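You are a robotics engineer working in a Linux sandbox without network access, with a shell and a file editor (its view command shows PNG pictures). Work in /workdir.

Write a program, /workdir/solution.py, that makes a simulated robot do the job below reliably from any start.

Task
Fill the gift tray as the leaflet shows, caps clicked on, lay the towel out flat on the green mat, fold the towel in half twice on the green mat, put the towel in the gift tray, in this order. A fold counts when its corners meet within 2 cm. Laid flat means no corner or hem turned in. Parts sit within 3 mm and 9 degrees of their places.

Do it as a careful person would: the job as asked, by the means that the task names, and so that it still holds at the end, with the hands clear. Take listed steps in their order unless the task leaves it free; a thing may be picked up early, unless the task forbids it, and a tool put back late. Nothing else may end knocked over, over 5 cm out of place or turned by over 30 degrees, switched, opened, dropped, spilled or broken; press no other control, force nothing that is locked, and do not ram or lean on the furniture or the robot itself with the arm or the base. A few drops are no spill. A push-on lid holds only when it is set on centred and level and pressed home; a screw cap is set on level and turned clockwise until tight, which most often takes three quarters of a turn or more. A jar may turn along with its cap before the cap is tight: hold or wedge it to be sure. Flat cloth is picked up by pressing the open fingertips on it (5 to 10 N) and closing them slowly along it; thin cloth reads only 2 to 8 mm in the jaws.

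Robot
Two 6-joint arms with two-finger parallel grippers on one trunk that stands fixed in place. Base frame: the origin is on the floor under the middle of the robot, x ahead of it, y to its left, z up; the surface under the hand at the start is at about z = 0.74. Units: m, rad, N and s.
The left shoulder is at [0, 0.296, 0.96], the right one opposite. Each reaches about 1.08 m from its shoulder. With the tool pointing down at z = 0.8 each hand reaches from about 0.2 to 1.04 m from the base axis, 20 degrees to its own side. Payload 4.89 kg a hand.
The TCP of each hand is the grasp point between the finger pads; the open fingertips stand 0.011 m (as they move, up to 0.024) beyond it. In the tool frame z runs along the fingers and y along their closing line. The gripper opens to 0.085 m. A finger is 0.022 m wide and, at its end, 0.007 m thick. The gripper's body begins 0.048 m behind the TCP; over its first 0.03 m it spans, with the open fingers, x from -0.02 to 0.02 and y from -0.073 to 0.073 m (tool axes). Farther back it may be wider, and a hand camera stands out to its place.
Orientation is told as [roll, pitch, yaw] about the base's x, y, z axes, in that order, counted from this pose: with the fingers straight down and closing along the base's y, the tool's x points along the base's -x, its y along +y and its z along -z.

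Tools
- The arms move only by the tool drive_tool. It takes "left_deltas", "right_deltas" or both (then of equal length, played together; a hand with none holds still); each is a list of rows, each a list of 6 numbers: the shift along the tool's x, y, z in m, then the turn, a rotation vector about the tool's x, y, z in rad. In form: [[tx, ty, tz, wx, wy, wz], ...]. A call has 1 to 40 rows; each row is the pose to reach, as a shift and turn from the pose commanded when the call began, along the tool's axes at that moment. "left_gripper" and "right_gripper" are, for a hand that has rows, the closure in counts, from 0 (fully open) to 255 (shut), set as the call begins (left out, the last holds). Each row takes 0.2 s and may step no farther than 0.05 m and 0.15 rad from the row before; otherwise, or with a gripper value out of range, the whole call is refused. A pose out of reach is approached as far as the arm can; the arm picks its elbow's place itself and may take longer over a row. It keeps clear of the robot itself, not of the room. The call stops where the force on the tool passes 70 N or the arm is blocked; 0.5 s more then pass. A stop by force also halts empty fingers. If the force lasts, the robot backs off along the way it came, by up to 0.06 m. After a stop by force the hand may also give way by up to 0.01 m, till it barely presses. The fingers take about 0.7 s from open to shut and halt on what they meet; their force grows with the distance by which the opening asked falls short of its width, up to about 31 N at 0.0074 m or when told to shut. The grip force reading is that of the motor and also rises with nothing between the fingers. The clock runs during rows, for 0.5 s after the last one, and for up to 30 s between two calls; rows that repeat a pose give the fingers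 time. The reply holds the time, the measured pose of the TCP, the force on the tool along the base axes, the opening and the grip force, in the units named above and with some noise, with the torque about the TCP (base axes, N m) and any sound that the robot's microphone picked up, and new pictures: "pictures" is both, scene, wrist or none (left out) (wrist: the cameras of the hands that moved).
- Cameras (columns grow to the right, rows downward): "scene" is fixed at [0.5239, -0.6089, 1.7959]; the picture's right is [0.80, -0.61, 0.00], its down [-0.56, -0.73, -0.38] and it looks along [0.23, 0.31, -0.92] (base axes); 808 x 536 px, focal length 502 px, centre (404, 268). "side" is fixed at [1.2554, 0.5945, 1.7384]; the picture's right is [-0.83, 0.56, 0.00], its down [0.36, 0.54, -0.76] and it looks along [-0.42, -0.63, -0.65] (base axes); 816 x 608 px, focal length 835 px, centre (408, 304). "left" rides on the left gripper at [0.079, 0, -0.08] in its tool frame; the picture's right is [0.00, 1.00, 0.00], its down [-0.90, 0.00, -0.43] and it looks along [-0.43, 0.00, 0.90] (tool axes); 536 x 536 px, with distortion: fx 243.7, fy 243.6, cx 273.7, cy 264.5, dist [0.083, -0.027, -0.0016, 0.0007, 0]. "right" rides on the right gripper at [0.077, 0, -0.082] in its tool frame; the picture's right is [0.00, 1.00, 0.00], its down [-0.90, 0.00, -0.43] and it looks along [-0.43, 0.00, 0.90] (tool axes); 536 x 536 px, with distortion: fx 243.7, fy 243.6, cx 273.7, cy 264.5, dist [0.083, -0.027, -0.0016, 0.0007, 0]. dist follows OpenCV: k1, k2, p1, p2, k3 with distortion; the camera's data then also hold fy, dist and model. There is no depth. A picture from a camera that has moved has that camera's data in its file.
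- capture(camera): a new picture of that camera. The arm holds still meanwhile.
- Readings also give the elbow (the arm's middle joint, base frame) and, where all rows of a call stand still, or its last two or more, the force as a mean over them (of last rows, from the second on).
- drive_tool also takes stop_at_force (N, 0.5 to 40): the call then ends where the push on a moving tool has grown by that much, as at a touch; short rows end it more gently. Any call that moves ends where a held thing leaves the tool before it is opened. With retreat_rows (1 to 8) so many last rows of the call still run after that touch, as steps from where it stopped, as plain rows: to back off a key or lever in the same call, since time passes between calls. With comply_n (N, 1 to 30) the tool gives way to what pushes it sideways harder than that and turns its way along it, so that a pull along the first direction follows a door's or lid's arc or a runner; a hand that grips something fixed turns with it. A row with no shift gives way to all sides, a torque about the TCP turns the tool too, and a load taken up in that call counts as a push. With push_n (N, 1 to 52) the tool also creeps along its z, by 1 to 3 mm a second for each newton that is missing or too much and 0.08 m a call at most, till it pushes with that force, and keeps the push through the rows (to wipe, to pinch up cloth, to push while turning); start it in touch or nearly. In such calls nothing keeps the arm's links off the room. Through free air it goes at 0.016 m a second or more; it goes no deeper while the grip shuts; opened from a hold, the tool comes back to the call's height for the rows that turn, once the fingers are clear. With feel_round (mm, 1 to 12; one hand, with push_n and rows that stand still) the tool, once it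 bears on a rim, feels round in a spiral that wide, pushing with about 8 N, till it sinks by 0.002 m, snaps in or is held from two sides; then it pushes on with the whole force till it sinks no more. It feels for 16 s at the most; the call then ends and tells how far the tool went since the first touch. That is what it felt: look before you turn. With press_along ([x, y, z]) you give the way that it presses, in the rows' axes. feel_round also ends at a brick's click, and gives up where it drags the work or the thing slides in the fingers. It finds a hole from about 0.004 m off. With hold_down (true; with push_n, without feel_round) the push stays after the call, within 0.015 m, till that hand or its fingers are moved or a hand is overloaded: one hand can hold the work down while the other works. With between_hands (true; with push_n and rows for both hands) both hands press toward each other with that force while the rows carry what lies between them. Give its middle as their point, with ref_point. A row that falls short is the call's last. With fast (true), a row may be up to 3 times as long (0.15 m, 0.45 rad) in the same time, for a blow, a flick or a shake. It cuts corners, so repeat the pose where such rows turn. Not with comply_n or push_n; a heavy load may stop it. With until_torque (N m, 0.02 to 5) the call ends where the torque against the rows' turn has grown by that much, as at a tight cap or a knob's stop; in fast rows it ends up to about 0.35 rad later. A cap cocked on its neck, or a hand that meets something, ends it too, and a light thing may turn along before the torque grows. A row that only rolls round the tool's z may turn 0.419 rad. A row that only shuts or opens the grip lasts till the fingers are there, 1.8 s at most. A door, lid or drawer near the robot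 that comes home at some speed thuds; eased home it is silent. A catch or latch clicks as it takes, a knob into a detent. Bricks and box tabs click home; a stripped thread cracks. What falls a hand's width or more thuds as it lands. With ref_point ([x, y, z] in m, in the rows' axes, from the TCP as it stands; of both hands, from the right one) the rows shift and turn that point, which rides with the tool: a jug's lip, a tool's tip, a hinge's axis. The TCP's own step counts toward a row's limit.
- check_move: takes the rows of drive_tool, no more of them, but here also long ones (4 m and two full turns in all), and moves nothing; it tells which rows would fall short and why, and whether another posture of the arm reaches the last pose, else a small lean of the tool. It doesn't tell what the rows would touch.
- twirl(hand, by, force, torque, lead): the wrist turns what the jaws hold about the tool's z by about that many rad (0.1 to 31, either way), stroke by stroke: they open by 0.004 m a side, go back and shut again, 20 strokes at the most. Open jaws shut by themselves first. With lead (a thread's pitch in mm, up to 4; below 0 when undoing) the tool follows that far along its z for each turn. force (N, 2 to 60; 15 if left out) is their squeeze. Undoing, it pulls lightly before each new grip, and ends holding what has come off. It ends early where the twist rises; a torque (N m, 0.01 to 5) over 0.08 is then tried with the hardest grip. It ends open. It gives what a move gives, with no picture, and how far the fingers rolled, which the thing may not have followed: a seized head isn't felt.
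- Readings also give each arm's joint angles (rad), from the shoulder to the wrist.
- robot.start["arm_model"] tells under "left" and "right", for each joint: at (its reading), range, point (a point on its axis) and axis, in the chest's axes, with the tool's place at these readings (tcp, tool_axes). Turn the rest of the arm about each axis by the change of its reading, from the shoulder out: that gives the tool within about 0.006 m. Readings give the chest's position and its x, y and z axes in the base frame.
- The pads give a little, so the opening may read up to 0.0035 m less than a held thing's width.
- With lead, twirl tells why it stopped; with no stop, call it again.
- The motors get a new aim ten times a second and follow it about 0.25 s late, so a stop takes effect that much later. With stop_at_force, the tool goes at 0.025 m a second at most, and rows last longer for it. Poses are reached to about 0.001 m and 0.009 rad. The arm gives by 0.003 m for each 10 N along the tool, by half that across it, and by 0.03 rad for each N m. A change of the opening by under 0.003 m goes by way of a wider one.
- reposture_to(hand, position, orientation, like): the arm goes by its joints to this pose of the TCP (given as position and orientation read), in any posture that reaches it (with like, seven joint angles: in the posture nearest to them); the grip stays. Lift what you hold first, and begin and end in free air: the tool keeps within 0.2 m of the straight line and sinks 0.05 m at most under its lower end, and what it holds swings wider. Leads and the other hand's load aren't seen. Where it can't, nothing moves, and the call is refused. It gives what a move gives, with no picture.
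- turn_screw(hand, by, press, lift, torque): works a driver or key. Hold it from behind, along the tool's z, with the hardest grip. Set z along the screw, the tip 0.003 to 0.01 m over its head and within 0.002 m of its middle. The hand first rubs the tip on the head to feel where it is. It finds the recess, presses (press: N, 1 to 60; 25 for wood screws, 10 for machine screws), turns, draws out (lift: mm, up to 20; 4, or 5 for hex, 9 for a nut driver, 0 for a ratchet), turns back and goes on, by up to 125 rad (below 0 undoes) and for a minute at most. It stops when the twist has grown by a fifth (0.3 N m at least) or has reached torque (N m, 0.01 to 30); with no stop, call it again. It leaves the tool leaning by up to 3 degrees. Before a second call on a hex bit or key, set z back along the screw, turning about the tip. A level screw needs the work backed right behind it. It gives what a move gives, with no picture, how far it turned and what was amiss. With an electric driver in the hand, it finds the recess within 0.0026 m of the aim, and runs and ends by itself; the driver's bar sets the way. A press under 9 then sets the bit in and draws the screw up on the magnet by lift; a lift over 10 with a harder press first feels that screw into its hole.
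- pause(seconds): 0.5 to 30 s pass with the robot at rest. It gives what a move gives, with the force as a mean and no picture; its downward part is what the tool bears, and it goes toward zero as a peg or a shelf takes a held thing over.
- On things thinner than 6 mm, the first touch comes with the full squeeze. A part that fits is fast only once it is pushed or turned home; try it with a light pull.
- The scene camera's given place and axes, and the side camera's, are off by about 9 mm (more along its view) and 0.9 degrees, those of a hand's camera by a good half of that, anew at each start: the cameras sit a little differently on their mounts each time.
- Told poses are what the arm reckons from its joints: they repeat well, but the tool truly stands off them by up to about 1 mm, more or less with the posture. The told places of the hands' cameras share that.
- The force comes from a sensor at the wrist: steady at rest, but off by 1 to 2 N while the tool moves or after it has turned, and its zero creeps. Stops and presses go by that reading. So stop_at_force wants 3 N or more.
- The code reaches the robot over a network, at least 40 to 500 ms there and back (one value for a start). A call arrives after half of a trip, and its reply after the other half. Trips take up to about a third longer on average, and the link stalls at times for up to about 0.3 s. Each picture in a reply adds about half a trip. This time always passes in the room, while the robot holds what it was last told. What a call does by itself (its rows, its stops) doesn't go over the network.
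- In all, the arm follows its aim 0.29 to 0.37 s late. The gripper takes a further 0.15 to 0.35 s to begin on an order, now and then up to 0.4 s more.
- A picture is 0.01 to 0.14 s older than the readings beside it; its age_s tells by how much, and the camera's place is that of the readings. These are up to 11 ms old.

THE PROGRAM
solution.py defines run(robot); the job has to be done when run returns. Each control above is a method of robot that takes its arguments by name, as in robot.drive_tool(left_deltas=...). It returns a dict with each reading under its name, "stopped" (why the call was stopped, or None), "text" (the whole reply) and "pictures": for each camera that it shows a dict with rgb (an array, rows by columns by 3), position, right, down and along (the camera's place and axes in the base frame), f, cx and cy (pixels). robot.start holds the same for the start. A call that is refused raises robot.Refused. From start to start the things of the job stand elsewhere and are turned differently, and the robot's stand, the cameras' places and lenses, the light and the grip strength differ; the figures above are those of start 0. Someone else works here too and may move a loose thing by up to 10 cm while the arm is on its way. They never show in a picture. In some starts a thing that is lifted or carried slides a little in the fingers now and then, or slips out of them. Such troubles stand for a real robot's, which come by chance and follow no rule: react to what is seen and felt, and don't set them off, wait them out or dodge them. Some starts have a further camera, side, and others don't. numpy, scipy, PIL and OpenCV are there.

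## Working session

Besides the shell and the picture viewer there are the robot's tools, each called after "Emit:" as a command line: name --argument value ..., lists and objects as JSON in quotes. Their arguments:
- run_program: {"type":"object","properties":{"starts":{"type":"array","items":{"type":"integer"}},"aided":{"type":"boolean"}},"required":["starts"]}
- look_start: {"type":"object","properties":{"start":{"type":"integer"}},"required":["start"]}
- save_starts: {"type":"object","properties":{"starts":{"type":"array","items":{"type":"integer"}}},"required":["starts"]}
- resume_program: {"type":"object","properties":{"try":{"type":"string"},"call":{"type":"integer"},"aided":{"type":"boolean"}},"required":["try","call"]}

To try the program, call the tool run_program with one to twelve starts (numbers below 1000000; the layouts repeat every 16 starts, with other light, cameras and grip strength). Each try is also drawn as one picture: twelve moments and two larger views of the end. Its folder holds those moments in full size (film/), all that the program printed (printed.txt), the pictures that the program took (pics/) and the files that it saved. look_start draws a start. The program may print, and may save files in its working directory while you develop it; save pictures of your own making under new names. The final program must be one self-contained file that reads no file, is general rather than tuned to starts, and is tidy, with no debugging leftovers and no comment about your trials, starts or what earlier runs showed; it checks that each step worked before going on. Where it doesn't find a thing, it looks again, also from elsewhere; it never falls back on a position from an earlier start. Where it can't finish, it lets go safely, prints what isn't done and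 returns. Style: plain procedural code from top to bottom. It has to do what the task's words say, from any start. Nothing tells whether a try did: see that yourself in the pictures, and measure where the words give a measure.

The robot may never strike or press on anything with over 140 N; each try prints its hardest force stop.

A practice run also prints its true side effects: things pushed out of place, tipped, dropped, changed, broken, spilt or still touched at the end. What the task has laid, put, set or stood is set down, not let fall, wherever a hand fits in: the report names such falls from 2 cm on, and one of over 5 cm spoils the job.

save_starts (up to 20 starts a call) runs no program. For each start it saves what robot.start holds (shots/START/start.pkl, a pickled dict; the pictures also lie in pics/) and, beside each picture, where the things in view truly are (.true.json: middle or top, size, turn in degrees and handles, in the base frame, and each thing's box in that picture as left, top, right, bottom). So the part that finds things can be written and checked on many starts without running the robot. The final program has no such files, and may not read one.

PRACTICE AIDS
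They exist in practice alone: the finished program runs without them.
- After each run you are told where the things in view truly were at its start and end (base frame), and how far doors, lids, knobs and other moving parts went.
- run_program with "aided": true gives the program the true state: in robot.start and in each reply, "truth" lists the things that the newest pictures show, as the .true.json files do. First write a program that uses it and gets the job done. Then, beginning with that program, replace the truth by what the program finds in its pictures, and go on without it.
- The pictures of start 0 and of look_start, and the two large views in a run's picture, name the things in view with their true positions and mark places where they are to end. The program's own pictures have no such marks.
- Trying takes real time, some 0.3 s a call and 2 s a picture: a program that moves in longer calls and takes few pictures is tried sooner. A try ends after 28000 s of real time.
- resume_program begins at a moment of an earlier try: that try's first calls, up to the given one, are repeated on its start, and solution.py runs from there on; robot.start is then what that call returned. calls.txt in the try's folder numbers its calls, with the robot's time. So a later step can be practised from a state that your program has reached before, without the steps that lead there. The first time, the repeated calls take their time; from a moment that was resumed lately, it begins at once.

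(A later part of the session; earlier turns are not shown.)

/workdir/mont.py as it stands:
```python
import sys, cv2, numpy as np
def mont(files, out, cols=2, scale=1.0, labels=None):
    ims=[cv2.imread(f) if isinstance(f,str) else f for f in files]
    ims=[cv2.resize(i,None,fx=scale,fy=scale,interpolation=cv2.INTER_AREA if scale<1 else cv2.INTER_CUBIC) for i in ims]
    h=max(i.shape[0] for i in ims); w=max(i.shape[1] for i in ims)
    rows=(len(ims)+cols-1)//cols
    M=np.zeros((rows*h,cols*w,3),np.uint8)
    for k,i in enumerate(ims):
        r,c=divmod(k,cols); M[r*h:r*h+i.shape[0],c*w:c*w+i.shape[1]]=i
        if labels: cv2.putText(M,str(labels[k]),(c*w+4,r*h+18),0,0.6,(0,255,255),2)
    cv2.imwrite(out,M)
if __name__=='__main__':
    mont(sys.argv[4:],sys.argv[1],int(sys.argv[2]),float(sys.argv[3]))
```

```bash
cd /workdir && awk '/===== case/{f=1} f' runs/055_start37/log.txt | cut -c1-200 | head -150
```

```text
===== case
   seat insert true [0.975, -0.463, 0.762] y -91.0 t 0 err [-1.1  1.2 -0.6] yaw -90.6 tilt 0.0 0.57
   locate case true [1.038, -0.652, 0.749] y 125.0 t 0 err [-1.1  2.4 -0.3] yaw 124.8 tilt 0.0 0.63
   stopover [0. 0. 1.]
   plan 3.7 0.0345 take [ 0.41  0.29 -0.87] leave [ 0.5  -0.   -0.87]
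   hover case true [1.038, -0.652, 0.749] y 125.0 t 0 err [-1.1  2.4 -0.3] yaw 124.8 tilt 0.0 0.64
[at case] t=1039.5 real=1663 stop= | r [1.0257, -0.6598, 0.7712] o=0.0506 F=[-0.3, 0.4, 0.0]  
[shut] t=1041.8 real=1668 stop= | r [1.0257, -0.6598, 0.7713] o=0.0349 F=[-0.4, 0.0, -0.1]  
   expected case true [1.038, -0.652, 0.749] y 125.0 t 0 err [ 0.1  1.  -3.7] yaw 125.3 tilt 0.1
   in hand case true [1.038, -0.652, 0.749] y 125.0 t 0 err [ 2.1  2.9 -3.3] yaw 125.4 tilt 2.6 0.58
[carried] t=1049.6 real=1682 stop= | r [0.7824, -0.4621, 0.7894] o=0.0349 F=[-0.2, 0.4, -0.6]  
[set down] t=1051.7 real=1686 stop=stopped in row 7 (right hand): the force on the tool changed by as much as was asked; the  | r [0.7823, -0.4617, 0.7777] o=0.0349 F=[0.1, 0.4, 1.4]  
   seat insert true [0.975, -0.463, 0.762] y -91.0 t 0 err [-0.8  1.1 -0.8] yaw -91.1 tilt 0.0 0.6
   locate case true [0.798, -0.463, 0.755] y 90.0 t 0 err [-0.5  1.9 -0.5] yaw 89.4 tilt 0.0 0.53
   stopover [0. 0. 1.]
   plan 1.0 0.0345 take [-0.  0. -1.] leave [ 0.  0. -1.]
   hover case true [0.798, -0.463, 0.755] y 90.0 t 0 err [-0.5  1.9 -0.5] yaw 89.4 tilt 0.0 0.72
[at case] t=1089.9 real=1747 stop= | r [0.7977, -0.4614, 0.7735] o=0.0506 F=[-0.1, 0.1, 0.2]  
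[shut] t=1092.3 real=1751 stop= | r [0.7977, -0.4614, 0.7737] o=0.0349 F=[0.3, 0.2, 0.0]  
   expected case true [0.798, -0.462, 0.755] y 89.0 t 0 err [-0.4  0.5 -0.4] yaw 89.2 tilt 0.3
   in hand case true [0.798, -0.462, 0.755] y 89.0 t 0 err [ 0.2  1.1 -1.9] yaw 89.2 tilt 1.3 0.7
[carried] t=1094.9 real=1757 stop= | r [0.7974, -0.4582, 0.7865] o=0.0349 F=[0.6, 0.2, -0.1]  
[set down] t=1097.0 real=1760 stop=stopped in row 7 (right hand): the force on the tool changed by as much as was asked; the  | r [0.7972, -0.4583, 0.7735] o=0.0349 F=[-0.4, 0.8, 1.4]  
   seat insert true [0.975, -0.463, 0.762] y -91.0 t 0 err [-0.9  1.  -0.8] yaw -91.0 tilt 0.0 0.6
   locate case true [0.798, -0.459, 0.755] y 90.0 t 0 err [-0.2  1.4 -0.6] yaw 89.7 tilt 0.0 0.61
   stopover [0. 0. 1.]
   plan 1.0 0.0345 take [-0.  0. -1.] leave [ 0.  0. -1.]
   hover case true [0.798, -0.459, 0.755] y 90.0 t 0 err [-0.2  1.4 -0.6] yaw 89.7 tilt 0.0 0.75
[at case] t=1134.8 real=1804 stop= | r [0.7978, -0.4576, 0.7733] o=0.0499 F=[-0.1, 0.4, -0.1]  
[shut] t=1137.2 real=1808 stop= | r [0.7978, -0.4576, 0.7735] o=0.0349 F=[0.1, -0.1, 0.3]  
   expected case true [0.798, -0.458, 0.755] y 90.0 t 0 err [-0.1  0.4 -0.6] yaw 89.8 tilt 0.3
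   in hand case true [0.798, -0.458, 0.755] y 90.0 t 0 err [-0.1  0.9 -2. ] yaw 89.8 tilt 1.5 0.7
[carried] t=1139.8 real=1813 stop= | r [0.7969, -0.4583, 0.786] o=0.0349 F=[-0.3, -0.3, 0.1]  
[set down] t=1141.9 real=1816 stop=stopped in row 7 (right hand): the force on the tool changed by as much as was asked; the  | r [0.797, -0.4584, 0.7737] o=0.0349 F=[0.3, 0.2, 0.8]  
   seat insert true [0.975, -0.463, 0.762] y -91.0 t 0 err [-0.9  0.9 -0.7] yaw -91.0 tilt 0.0 0.57
   locate case true [0.797, -0.459, 0.755] y 90.0 t 0 err [-0.6  1.5 -0.4] yaw 89.7 tilt 0.0 0.61
   stopover [0. 0. 1.]
   plan 1.0 0.0345 take [-0.  0. -1.] leave [ 0.  0. -1.]
   hover case true [0.797, -0.459, 0.755] y 90.0 t 0 err [-0.6  1.5 -0.4] yaw 89.7 tilt 0.0 0.72
[at case] t=1179.9 real=1871 stop= | r [0.7966, -0.4568, 0.7737] o=0.0506 F=[0.0, 0.6, -0.2]  
[shut] t=1182.3 real=1876 stop= | r [0.7967, -0.4568, 0.7739] o=0.0349 F=[0.3, 0.2, 0.3]  
   expected case true [0.798, -0.458, 0.755] y 90.0 t 1 err [-1.3  1.2 -0.2] yaw 89.9 tilt 0.1
   in hand case true [0.798, -0.458, 0.755] y 90.0 t 1 err [ 0.4  1.7 -1.9] yaw 90.0 tilt 0.9 0.7
[carried] t=1184.9 real=1883 stop= | r [0.797, -0.4575, 0.7859] o=0.0349 F=[0.2, 0.1, 0.3]  
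[set down] t=1186.9 real=1885 stop=stopped in row 7 (right hand): the force on the tool changed by as much as was asked; the  | r [0.7971, -0.4574, 0.7739] o=0.0349 F=[-0.5, -0.1, 1.0]  
   seat insert true [0.975, -0.463, 0.762] y -91.0 t 0 err [-1.1  1.  -0.6] yaw -90.8 tilt 0.0 0.57
   locate case true [0.799, -0.458, 0.755] y 90.0 t 0 err [-0.5  1.4 -0.6] yaw 89.4 tilt 0.0 0.59
   stopover [0. 0. 1.]
   plan 1.0 0.0345 take [-0.  0. -1.] leave [ 0.  0. -1.]
   hover case true [0.799, -0.458, 0.755] y 90.0 t 0 err [-0.5  1.4 -0.6] yaw 89.4 tilt 0.0 0.74
[at case] t=1225.6 real=1943 stop= | r [0.7988, -0.4573, 0.7732] o=0.0499 F=[-0.5, -0.1, -0.1]  
[shut] t=1227.8 real=1948 stop= | r [0.7988, -0.4573, 0.7732] o=0.0352 F=[0.3, -0.1, -0.1]  
   expected case true [0.799, -0.458, 0.755] y 90.0 t 0 err [-0.3  0.7 -0.9] yaw 89.9 tilt 0.3
   in hand case true [0.799, -0.458, 0.755] y 90.0 t 0 err [-0.3  1.4 -2.1] yaw 90.0 tilt 1.7 0.74
[carried] t=1230.4 real=1953 stop= | r [0.7971, -0.4597, 0.7859] o=0.0352 F=[-0.4, 0.0, 0.0]  
[set down] t=1232.5 real=1956 stop=stopped in row 7 (right hand): the force on the tool changed by as much as was asked; the  | r [0.7971, -0.4596, 0.7735] o=0.0352 F=[0.7, -0.2, 0.4]  
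   seat insert true [0.975, -0.463, 0.762] y -91.0 t 0 err [-0.9  0.9 -0.4] yaw -91.1 tilt 0.0 0.54
   locate case true [0.797, -0.46, 0.755] y 91.0 t 0 err [-0.2  1.3 -0.6] yaw 90.3 tilt 0.0 0.59
   stopover [0. 0. 1.]
   plan 1.0 0.0345 take [-0.  0. -1.] leave [ 0.  0. -1.]
   hover case true [0.797, -0.46, 0.755] y 91.0 t 0 err [-0.2  1.3 -0.6] yaw 90.3 tilt 0.0 0.75
[at case] t=1271.3 real=2009 stop= | r [0.7959, -0.4587, 0.7735] o=0.0499 F=[0.1, 0.0, 0.5]  
[shut] t=1273.7 real=2013 stop= | r [0.7959, -0.4587, 0.7737] o=0.0352 F=[-0.3, -0.2, 0.4]  
   expected case true [0.798, -0.459, 0.755] y 90.0 t 0 err [-2.1  0.3 -0.4] yaw 90.1 tilt 0.1
   in hand case true [0.798, -0.459, 0.755] y 90.0 t 0 err [-0.4  1.1 -2.2] yaw 90.4 tilt 1.6 0.73
[carried] t=1276.3 real=2018 stop= | r [0.7963, -0.4577, 0.7858] o=0.0352 F=[-0.2, -0.2, 0.2]  
[set down] t=1278.4 real=2021 stop=stopped in row 7 (right hand): the force on the tool changed by as much as was asked; the  | r [0.7966, -0.4576, 0.7736] o=0.0352 F=[0.2, 0.3, 0.7]  
   seat insert true [0.975, -0.463, 0.762] y -91.0 t 0 err [-1.1  1.1 -0.4] yaw -90.8 tilt 0.0 0.51
   locate case true [0.798, -0.458, 0.755] y 90.0 t 0 err [-0.2  1.1 -0.6] yaw 89.9 tilt 0.0 0.61
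   stopover [0. 0. 1.]
   plan 1.0 0.0345 take [-0.  0. -1.] leave [ 0.  0. -1.]
   hover case true [0.798, -0.458, 0.755] y 90.0 t 0 err [-0.2  1.1 -0.6] yaw 89.9 tilt 0.0 0.76
[at case] t=1317.0 real=2077 stop= | r [0.7973, -0.4573, 0.773] o=0.0506 F=[0.0, 0.1, 0.1]  
[shut] t=1319.4 real=2080 stop= | r [0.7973, -0.4573, 0.7731] o=0.0349 F=[0.3, 0.0, 0.2]  
   expected case true [0.798, -0.458, 0.755] y 90.0 t 0 err [-0.7  0.7 -1. ] yaw 89.8 tilt 0.2
   in hand case true [0.798, -0.458, 0.755] y 90.0 t 0 err [ 0.6  1.1 -2.3] yaw 89.7 tilt 1.6 0.69
[carried] t=1322.0 real=2084 stop= | r [0.7969, -0.4589, 0.786] o=0.0349 F=[-0.3, 0.0, 0.1]  
[set down] t=1324.1 real=2087 stop=stopped in row 7 (right hand): the force on the tool changed by as much as was asked; the  | r [0.797, -0.4592, 0.7732] o=0.0349 F=[0.3, -0.1, 0.3]  
   seat insert true [0.975, -0.463, 0.762] y -91.0 t 0 err [-1.4  1.  -0.5] yaw -90.7 tilt 0.0 0.53
   locate case true [0.798, -0.46, 0.755] y 90.0 t 0 err [-0.8  1.4 -0.4] yaw 89.7 tilt 0.0 0.5
   stopover [0. 0. 1.]
   plan 1.0 0.0345 take [-0.  0. -1.] leave [ 0.  0. -1.]
   hover case true [0.798, -0.46, 0.755] y 90.0 t 0 err [-0.8  1.4 -0.4] yaw 89.7 tilt 0.0 0.74
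[at case] t=1362.7 real=2141 stop= | r [0.7966, -0.4584, 0.7736] o=0.0509 F=[-0.2, 0.5, 0.5]  
[shut] t=1365.1 real=2145 stop= | r [0.7966, -0.4584, 0.7738] o=0.0349 F=[-0.4, 0.3, -0.2]  
   expected case true [0.798, -0.459, 0.755] y 90.0 t 0 err [-1.4  0.6 -0.3] yaw 89.7 tilt 0.1
   in hand case true [0.798, -0.459, 0.755] y 90.0 t 0 err [-0.4  1.2 -2.1] yaw 89.6 tilt 1.6 0.72
[carried] t=1367.7 real=2149 stop= | r [0.7966, -0.4585, 0.7862] o=0.0349 F=[-0.2, -0.4, -0.1]  
[set down] t=1369.7 real=2152 stop=stopped in row 7 (right hand): the force on the tool changed by as much as was asked; the  | r [0.7966, -0.4587, 0.7739] o=0.0349 F=[-0.4, 0.3, 1.7]  
   seat insert true [0.975, -0.463, 0.762] y -91.0 t 0 err [-0.9  1.  -0.4] yaw -91.1 tilt 0.0 0.54
   locate case true [0.797, -0.459, 0.755] y 90.0 t 0 err [-0.   1.3 -0.6] yaw 89.6 tilt 0.0 0.58
   stopover [0. 0. 1.]
   plan 1.0 0.0345 take [-0.  0. -1.] leave [ 0.  0. -1.]
   hover case true [0.797, -0.459, 0.755] y 90.0 t 0 err [-0.   1.3 -0.6] yaw 89.6 tilt 0.0 0.72
[at case] t=1408.7 real=2205 stop= | r [0.797, -0.4579, 0.7735] o=0.0506 F=[-0.5, 0.0, 0.1]  
[shut] t=1411.0 real=2210 stop= | r [0.797, -0.4579, 0.7737] o=0.0349 F=[-0.2, 0.1, 0.3]  
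   expected case true [0.797, -0.459, 0.755] y 90.0 t 0 err [ 0.   1.1 -0.4] yaw 90.0 tilt 0.2
   in hand case true [0.797, -0.459, 0.755] y 90.0 t 0 err [ 0.4  1.8 -2.3] yaw 90.0 tilt 1.6 0.7
[carried] t=1413.6 real=2216 stop= | r [0.7968, -0.458, 0.7861] o=0.0349 F=[-0.5, 0.0, 0.2]  
[set down] t=1415.7 real=2220 stop=stopped in row 7 (right hand): the force on the tool changed by as much as was asked; the  | r [0.7967, -0.4578, 0.7736] o=0.0349 F=[-0.1, 0.6, 0.5]  
   seat insert true [0.975, -0.463, 0.762] y -91.0 t 0 err [-0.9  1.  -0.6] yaw -91.0 tilt 0.0 0.56
   locate case true [0.797, -0.459, 0.755] y 90.0 t 0 err [-0.1  1.8 -0.6] yaw 89.8 tilt 0.0 0.6
   stopover [0. 0. 1.]
   plan 1.0 0.0345 take [ 0.  0. -1.] leave [ 0.  0. -1.]
   hover case true [0.797, -0.459, 0.755] y 90.0 t 0 err [-0.1  1.8 -0.6] yaw 89.8 tilt 0.0 0.76
[at case] t=1454.1 real=2274 stop= | r [0.7968, -0.4575, 0.7731] o=0.0506 F=[0.0, 0.2, -0.3]  
[shut] t=1456.5 real=2279 stop= | r [0.7968, -0.4575, 0.7732] o=0.0349 F=[0.1, -0.1, -0.1]  
   expected case true [0.797, -0.458, 0.755] y 90.0 t 0 err [-0.2  0.4 -0.9] yaw 90.1 tilt 0.2
   in hand case true [0.797, -0.458, 0.755] y 90.0 t 0 err [ 0.3  1.1 -2. ] yaw 90.1 tilt 1.5 0.7
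[carried] t=1459.1 real=2283 stop= | r [0.7973, -0.4582, 0.7858] o=0.0349 F=[0.0, -0.1, -0.3]  
[set down] t=1461.2 real=2285 stop=stopped in row 7 (right hand): the force on the tool changed by as much as was asked; the  | r [0.7973, -0.4582, 0.773] o=0.0349 F=[-0.1, 0.5, 0.9]  
Not done (the case does not sit in its place): the case is not in its place, the towel is not folded in the tray.
[end] t=1471.8 real=2297 stop= | l [0.4205, 0.4195, 1.0608] o=0.0506 F=[-0.1, 1.5, -0.5] | r [0.4197, -0.6006, 1.0598] o=0.0496 F=[-0.1, 0.2, -0.2]  
```

```bash
cd /workdir && cat src/grasp.py; cat t36.py; cat ld.py; grep -n "seat \(insert\|tray\)\|=====\|down \|SLIP" runs/055_start37/log.txt | cut -c1-150 | head -60
```

```text
# ---------------------------------------------------------------- choosing how to hold a part

ARM = "right"
POCKET_DEPTHS = {"card": 0.018, "case": 0.007, "tin": 0.012, "bottle": 0.022}
# For each part: what it goes in or on, its place there, and how far it slides in.
SEATS = {
    "insert": ("tray", upright((0.137, 0, TRAY_FLOOR), -math.pi / 2), 0.018),
    "lid": ("tin", upright((0, 0, 0.026)), 0.006),
    "cap": ("bottle", upright((0, 0, 0.0625)), 0.018),
    **{name: ("insert", upright((POCKETS[name], 0, 0.032 - depth)), depth) for name, depth in POCKET_DEPTHS.items()},
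}
# For each part: its width between the fingers, the stretch of its height that they may bear on when it is in its
# place, the yaws at which they can close on it, and in how many ways it can be turned in its place.
ANY_YAW = np.arange(24) * math.pi / 12
GRIPS = {
    "insert": (0.055, 0.0205, 0.032, ANY_YAW[::12], 1),
    "tin": (0.034, 0.0145, 0.027, ANY_YAW, 24),
    "bottle": (0.026, 0.034, 0.06, ANY_YAW, 24),
    "lid": (0.0355, 0.0022, 0.012, ANY_YAW, 24),
    "cap": (0.0255, 0.005, 0.023, ANY_YAW, 24),
    "card": (0.003, 0.03, 0.052, ANY_YAW[6::12], 2),
    "case": (0.0345, 0.009, 0.017, ANY_YAW[::6], 1),
}
CARD_WIDTH = 0.044
PLAY = 0.007


@functools.lru_cache(None)
def hand_points(width):
    """Points all over the gripper, its camera and the wrist, in tool axes."""
    boxes = gripper_boxes(width) + [(vec(0.04, -0.016, -0.115), vec(0.1, 0.016, -0.068)),
                                    (vec(-0.066, -0.02, -0.12), vec(-0.04, 0.02, -0.07)),
                                    (vec(-0.045, -0.045, -0.3), vec(0.045, 0.045, -0.15))]
    return np.vstack([box_points(low, high, max(0.004, norm(high - low) / 10)) for low, high in boxes])


def hand_gaps(tool, width, things, limit=0.012):
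    return gaps(placed(tool, hand_points(round(width, 3))), things, limit)


def obstacles(without=None):
    things = dict(state["things"], table=upright(on_mat(0, 0)))
    return {name: pose for name, pose in things.items() if name != without}


def raised(pose, height):
    return pose[0] + UP * height, pose[1]


def backed(pose, distance):
    return pose[0] - pose[1][:, 2] * distance, pose[1]


def grasps(width, yaws, lean, height, bite, skew=0.0):
    """Tool poses in a part's own frame, one for each yaw; the fingertips go past a point on its axis by bite."""
    every = [hand_axes(yaw, lean) @ turn([skew, 0, 0]) for yaw in yaws]
    return [(UP * height + axes[:, 2] * (bite - tip_length(width)), axes) for axes in every]


def seating_holds(name, pose):
    """The ways (extra cost, width, grasps) to hold a part that keep the fingers off what it goes into."""
    width, low, high, yaws, _ = GRIPS[name]
    holds = []
    for lean in np.arange(-11, 12) * 0.1:
        tip = low + 0.011 * abs(math.sin(lean))
        for most in (0.008, 0.001)[:1 + (tilt_of(pose) > 0.3)]:
            bite = min(most, (high - tip) / 2 / math.cos(lean))
            holds.append((30 * (0.008 - most), width, grasps(width, yaws, lean, tip + bite * math.cos(lean), bite)))
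    return holds


def card_edge_holds(height):
    """Holds on the card's narrow sides, so shallow that they serve where it lies flat: a corner of each finger bears at height."""
    leans = np.radians([side * angle for side in (1, -1) for angle in range(50, 135, 5)])
    return [(1.0 + 2 * abs(cos), CARD_WIDTH, grasps(CARD_WIDTH, ANY_YAW[::12], lean, height - 0.011 * math.copysign(1, cos) / sin,
                                                  (0.0003 - 0.011 * abs(cos)) / sin))
            for lean, cos, sin in zip(leans, np.cos(leans), np.abs(np.sin(leans)))]


def loose_holds(name, pose):
    """More ways to hold a part, from all sides, that will do for moving it to a better place."""
    width, _, high, yaws, _ = GRIPS[name]
    holds = [(100 * (0.008 - bite) + 15 * abs(skew), width, grasps(width, yaws, lean, high / 2, bite, skew))
             for lean in ANY_YAW for bite in (0.008, 0.003, -0.002) + (() if name in ROUND else (-0.008,))
             for skew in (0.0,) + (() if name in ROUND else (-0.2, 0.2, -0.3, 0.3, -0.4, 0.4))]
    return holds + (card_edge_holds(0.046) + card_edge_holds(0.026) if name == "card" else [])


def squared(grasp):
    """The grasp that a skewed one becomes, as the part's flat sides settle against the pads."""
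    axes = turn(unit(np.cross(UP, grasp[1][:, 1])) * math.asin(grasp[1][2, 1])) @ grasp[1]
    return grasp[0] + (grasp[1] - axes)[:, 2] * 0.015, axes


def way_in(name, grasp):
    """How far behind a grasp the fingers are clear of the part."""
    local = relative(grasp, skin(name))
    return 0.03 - local[np.abs(local[:, 0]) < 0.02, 2].min(initial=0.02)


def awkwardness(tool, width, lift, things):
    """A cost for taking or leaving a part in this tool pose; inf if it can't be."""
    if tool[1][2, 2] > -0.35 or not all(in_reach(ARM, *pose, spare=0.004) and wrist_bend(ARM, *pose) < 4.72
                                        for pose in (tool, raised(tool, lift), backed(tool, 0.04))):
        return math.inf
    room = hand_gaps(tool, width + PLAY, things)
    _, spare, roll, wrist = arm_posture(ARM, *raised(tool, lift))
    if room.min() < -0.001 or gaps(np.array([wrist, backed(tool, 0.242)[0]]), things, 0.07).min() < 0.07:
        return math.inf
    return np.sum((1 - room / 0.012) ** 2) + 3 * (room.min() < 0.001) + 4 * (1 + tool[1][2, 2]) + 0.02 * roll ** 2 + 20 * max(0.0, 0.03 - spare)


def ways_to_take(name, pose, holds):
    """Those holds that can be taken on a part in this pose, with the cost for each of their grasps."""
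    things = obstacles(name)
    costs = [[extra + awkwardness(compose(pose, grasp), width, 0.02, things) for grasp in every] for extra, width, every in holds]
    return [(taking, width, every) for taking, (_, width, every) in zip(costs, holds) if min(taking) < math.inf]


def plan_transfer(name, takings, goal, lift, ways):
    """The best (cost, width, grasp for taking, grasp for leaving) to bring a part to a goal, or None."""
    things, plans = obstacles(name), []
    for taking, width, every in takings:
        settled = [squared(grasp) for grasp in every]
        leaving = [awkwardness(compose(goal, grasp), width, lift, things) for grasp in settled]
        plans += [(taking[i] + leaving[k], width, every[i], settled[k])
                  for i in range(len(every)) for k in range(len(every)) if (i - k) * ways % len(every) == 0]
    return min((plan for plan in plans if plan[0] < math.inf), key=lambda plan: plan[0], default=None)


def seat_of(name):
    base, place, _ = SEATS[name]
    return compose(state["things"][base], place)


def plan_seating(name, pose):
    takings = ways_to_take(name, pose, seating_holds(name, pose))
    return plan_transfer(name, takings, seat_of(name), SEATS[name][2] + 0.006, GRIPS[name][4])


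def plan_stopover(name, pose):
    """Where no one grasp serves: a pose in the tray's big compartment, and the plan for getting the part there."""
    takings = ways_to_take(name, pose, loose_holds(name, pose))
    spot = placed(state["things"]["tray"], (-0.04, 0, TRAY_FLOOR))
    standing = [turn(UP * yaw) for yaw in ANY_YAW[::24 if name in ROUND else 2]]
    lying = [] if name == "insert" else [turn(UP * yaw) @ turn([0, math.pi / 2, 0]) for yaw in ANY_YAW[::3]]
    as_it_is = [turn(UP * yaw) @ laid_level(name, pose[1]) for yaw in ANY_YAW[::2]]
    for group in (standing, lying, as_it_is):
        options = []
        for axes in group:
            stop = resting(name, spot, axes)
            if gaps(corners_of(name, raised(stop, 0.013)), obstacles(name)).min() > 0.01:
                plan = plan_transfer(name, takings, stop, 0.02, GRIPS[name][4] if group is standing else 24)
                if plan:
                    options.append((plan[0] + (plan_seating(name, stop) or [30.0])[0], stop, plan))
        if options:
            return min(options, key=lambda option: option[0])[1:]
    raise Slipped("the fingers cannot get at the " + name)
from ld import *
load_src('motion','camera','shapes','find','grasp','fill')
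f=files('051_start37/k*_locate_case.pkl')[-1]
vs,T,things=pk(f); state['things']=things; state['mat']=pk(files('051_start37/k001*')[0])[1]
for n,p in things.items(): print(n,p[0].round(4),round(math.degrees(bearing(p[1][:,0])),1),round(math.degrees(tilt_of(p))))
print(T['gift leaflet'])
name='case'; goal=seat_of(name); ob=obstacles(name)
for extra,width,every in seating_holds(name,things[name]):
    out=[]
    for g in every:
        tool=compose(goal,g); room=hand_gaps(tool,width+PLAY,ob)
        reach=[in_reach(ARM,*p,spare=0.004) for p in (tool,raised(tool,0.013),backed(tool,0.04))]
        out.append(('R' if all(reach) else '-')+' %s %.1f'%((['-']+list(ob))[room.argmin()][:4],room.min()*1000))
    print('%.2f'%tool[1][2,2],out)
import sys,glob,pickle,json,time
sys.path.insert(0,'/workdir')
from mont import mont
def load_src(*names):
    import builtins
    g=sys._getframe(1).f_globals
    exec(compile(''.join(open('/workdir/src/'+n+'.py').read() for n in names),'src','exec'),g)
    g.setdefault('keep',lambda *a:None)
def true_things(i):
    T={}
    for j in (i%16,i%16+16):
      for c in ['scene','left','right','side']:
        try:
            for t in json.load(open(f'/workdir/shots/{j}/pics/000_{c}.true.json'))['things']:
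                T[t['name']+('_top' if 'top' in t else '')]=t
        except FileNotFoundError: pass
    return T
def start_of(f): return int(f.split('_start')[1].split('/')[0].split('_')[0])
def files(p): return sorted(glob.glob('/workdir/runs/'+p),key=lambda f:(start_of(f),f))
def pk(f): return pickle.load(open(f,'rb'))
def data(tag): return files('01[678]_start*/k*_'+tag+'.pkl')
17:===== insert
18:   seat tray true [0.835, -0.445, 0.752] y -90.0 t 0 err [-1.   3.2 -0.2] yaw -0.0 tilt 0.0 0.63
30:[down 0.0082] t=149.0 real=302 stop=stopped in row 9 (right hand): the force on the tool changed by as much as was asked; the  | r [0.9707, -0.4428
31:[down 0.0080] t=151.4 real=307 stop= | r [0.9708, -0.4429, 0.794] o=0.0547 F=[0.0, -0.4, 7.0]  
32:[down -0.0010] t=157.8 real=323 stop=stopped in row 8 (right hand): it sank and bears again, or is held from two sides; the com | r [0.9717, -0.445
33:   seat tray true [0.836, -0.445, 0.752] y -90.0 t 0 err [-9.9  3.6 -0. ] yaw -0.2 tilt 0.0 0.44
43:   seat tray true [0.836, -0.445, 0.752] y -90.0 t 0 err [-1.5 -6.9  0.3] yaw -0.2 tilt 0.0 0.51
57:[down 0.0066] t=261.8 real=493 stop=stopped in row 9 (right hand): the force on the tool changed by as much as was asked; the  | r [0.9713, -0.4498
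58:[down 0.0062] t=264.2 real=497 stop= | r [0.9715, -0.4505, 0.7932] o=0.0547 F=[0.3, -0.1, 8.8]  
59:[down -0.0025] t=276.3 real=525 stop=stopped in row 8 (right hand): it sank and bears again, or is held from two sides; the com | r [0.9697, -0.45,
60:   seat tray true [0.834, -0.454, 0.752] y -89.0 t 0 err [-8.2 -0.6  0.2] yaw 0.9 tilt 0.0 0.39
70:   seat tray true [0.834, -0.454, 0.752] y -89.0 t 0 err [-1.1 -8.   0.1] yaw 1.3 tilt 0.0 0.34
80:   seat tray true [0.834, -0.454, 0.752] y -89.0 t 0 err [-0.7 -7.9  0. ] yaw 0.5 tilt 0.0 0.46
97:[down 0.0059] t=477.8 real=821 stop=stopped in row 9 (right hand): the force on the tool changed by as much as was asked; the  | r [0.9707, -0.46, 
98:[down 0.0058] t=480.2 real=825 stop= | r [0.9703, -0.4601, 0.7918] o=0.0547 F=[1.5, 2.0, 8.0]  
99:[down 0.0049] t=497.1 real=867 stop= | r [0.9733, -0.4597, 0.7909] o=0.0547 F=[-0.9, 3.3, 5.7] {'the right tool went since the first touch': [0.002
100:   seat tray true [0.836, -0.464, 0.752] y -90.0 t 0 err [ 9.2 -0.8 -0.2] yaw 1.5 tilt 0.0 0.36
110:   seat tray true [0.836, -0.464, 0.752] y -90.0 t 0 err [-1.5  0.6 -0.4] yaw 0.3 tilt 0.0 0.54
127:[down -0.0030] t=659.1 real=1133 stop=stopped in row 10 (right hand): the force on the tool changed by as much as was asked; the | r [0.9718, -0.4
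128:   seat tray true [0.836, -0.464, 0.752] y -90.0 t 0 err [-1.2  0.9 -0.4] yaw -0.0 tilt 0.0 0.45
130:===== tin
131:   seat insert true [0.972, -0.465, 0.762] y -90.0 t 0 err [-0.7  1.  -1.3] yaw -89.9 tilt 0.0 0.61
144:[down -0.0014] t=714.1 real=1221 stop=stopped in row 8 (right hand): the force on the tool changed by as much as was asked; the  | r [0.9694, -0.4
145:   seat insert true [0.972, -0.465, 0.762] y -90.0 t 0 err [-0.6  1.  -1.1] yaw -89.9 tilt 0.0 0.59
147:===== bottle
148:   seat insert true [0.972, -0.465, 0.762] y -90.0 t 0 err [-0.7  0.9 -1.1] yaw -89.8 tilt 0.0 0.55
161:[down 0.0119] t=765.6 real=1279 stop=stopped in row 8 (right hand): the force on the tool changed by as much as was asked; the  | r [0.9774, -0.52
162:[down 0.0117] t=768.0 real=1281 stop= | r [0.9774, -0.5239, 0.8235] o=0.0256 F=[-1.3, -0.3, 8.1]  
163:[down 0.0117] t=785.0 real=1307 stop= | r [0.9802, -0.5218, 0.8235] o=0.0256 F=[-3.7, 2.2, 7.4] {'the right tool went since the first touch': [0.0
168:[down 0.0107] t=790.1 real=1315 stop=stopped in row 6 (right hand): the force on the tool changed by as much as was asked; the  | r [0.9758, -0.52
169:[down 0.0105] t=792.5 real=1318 stop= | r [0.976, -0.5264, 0.8235] o=0.0256 F=[-0.8, -0.2, 6.5]  
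170:[down 0.0105] t=809.4 real=1344 stop= | r [0.9768, -0.5267, 0.8235] o=0.0256 F=[-2.7, 0.6, 6.8] {'the right tool went since the first touch': [0.0
175:[down 0.0036] t=815.2 real=1351 stop=stopped in row 10 (right hand): the force on the tool changed by as much as was asked; the | r [0.9694, -0.52
176:   seat insert true [0.973, -0.466, 0.762] y -90.0 t 0 err [-0.8 -0.1 -0.7] yaw -90.2 tilt 0.0 0.58
178:===== lid
179:   seat insert true [0.973, -0.466, 0.762] y -90.0 t 0 err [-0.8  0.7 -0.6] yaw -90.3 tilt 0.0 0.67
192:[down 0.0004] t=866.2 real=1407 stop=stopped in row 6 (right hand): the force on the tool changed by as much as was asked; the  | r [0.9702, -0.47
193:[down -0.0010] t=868.5 real=1411 stop= | r [0.9705, -0.4746, 0.8166] o=0.0358 F=[-1.4, -0.3, 14.0] {'heard': 'snap'} heard: snap
194:   seat insert true [0.973, -0.466, 0.762] y -90.0 t 0 err [-0.7  0.8 -0.7] yaw -90.3 tilt 0.0 0.64
196:===== cap
197:   seat insert true [0.973, -0.466, 0.762] y -90.0 t 0 err [-0.9  0.3 -0.4] yaw -90.2 tilt 0.0 0.71
210:[down 0.0010] t=918.6 real=1466 stop=stopped in row 10 (right hand): the force on the tool changed by as much as was asked; the | r [0.9687, -0.52
211:[down -0.0004] t=921.0 real=1471 stop= | r [0.9688, -0.5252, 0.8484] o=0.0259 F=[-1.7, -0.9, 14.0] {'heard': 'snap'} heard: snap
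212:   seat insert true [0.973, -0.466, 0.762] y -90.0 t 0 err [-0.6  0.2 -0.5] yaw -90.2 tilt 0.0 0.71
214:===== card
215:   seat insert true [0.973, -0.466, 0.762] y -90.0 t 0 err [-0.6  2.3 -1.3] yaw -90.4 tilt 0.0 0.6
228:[down 0.0155] t=977.5 real=1539 stop=stopped in row 6 (right hand): the force on the tool changed by as much as was asked; the  | r [0.9694, -0.38
229:[down 0.0100] t=980.0 real=1544 stop= | r [0.969, -0.3883, 0.8263] o=0.0026 F=[-0.2, 0.5, -0.7]  
230:[down -0.0017] t=998.2 real=1594 stop= | r [0.9717, -0.3868, 0.8146] o=0.0026 F=[-1.8, 3.6, 7.1] {'the right tool went since the first touch': [0.
231:   seat insert true [0.975, -0.463, 0.762] y -91.0 t 0 err [-0.8  2.4 -0.5] yaw -91.2 tilt 0.0 0.52
233:===== case
234:   seat insert true [0.975, -0.463, 0.762] y -91.0 t 0 err [-1.1  1.2 -0.6] yaw -90.6 tilt 0.0 0.57
245:   seat insert true [0.975, -0.463, 0.762] y -91.0 t 0 err [-0.8  1.1 -0.8] yaw -91.1 tilt 0.0 0.6
256:   seat insert true [0.975, -0.463, 0.762] y -91.0 t 0 err [-0.9  1.  -0.8] yaw -91.0 tilt 0.0 0.6
267:   seat insert true [0.975, -0.463, 0.762] y -91.0 t 0 err [-0.9  0.9 -0.7] yaw -91.0 tilt 0.0 0.57
278:   seat insert true [0.975, -0.463, 0.762] y -91.0 t 0 err [-1.1  1.  -0.6] yaw -90.8 tilt 0.0 0.57
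289:   seat insert true [0.975, -0.463, 0.762] y -91.0 t 0 err [-0.9  0.9 -0.4] yaw -91.1 tilt 0.0 0.54
300:   seat insert true [0.975, -0.463, 0.762] y -91.0 t 0 err [-1.1  1.1 -0.4] yaw -90.8 tilt 0.0 0.51
311:   seat insert true [0.975, -0.463, 0.762] y -91.0 t 0 err [-1.4  1.  -0.5] yaw -90.7 tilt 0.0 0.53
322:   seat insert true [0.975, -0.463, 0.762] y -91.0 t 0 err [-0.9  1.  -0.4] yaw -91.1 tilt 0.0 0.54
```

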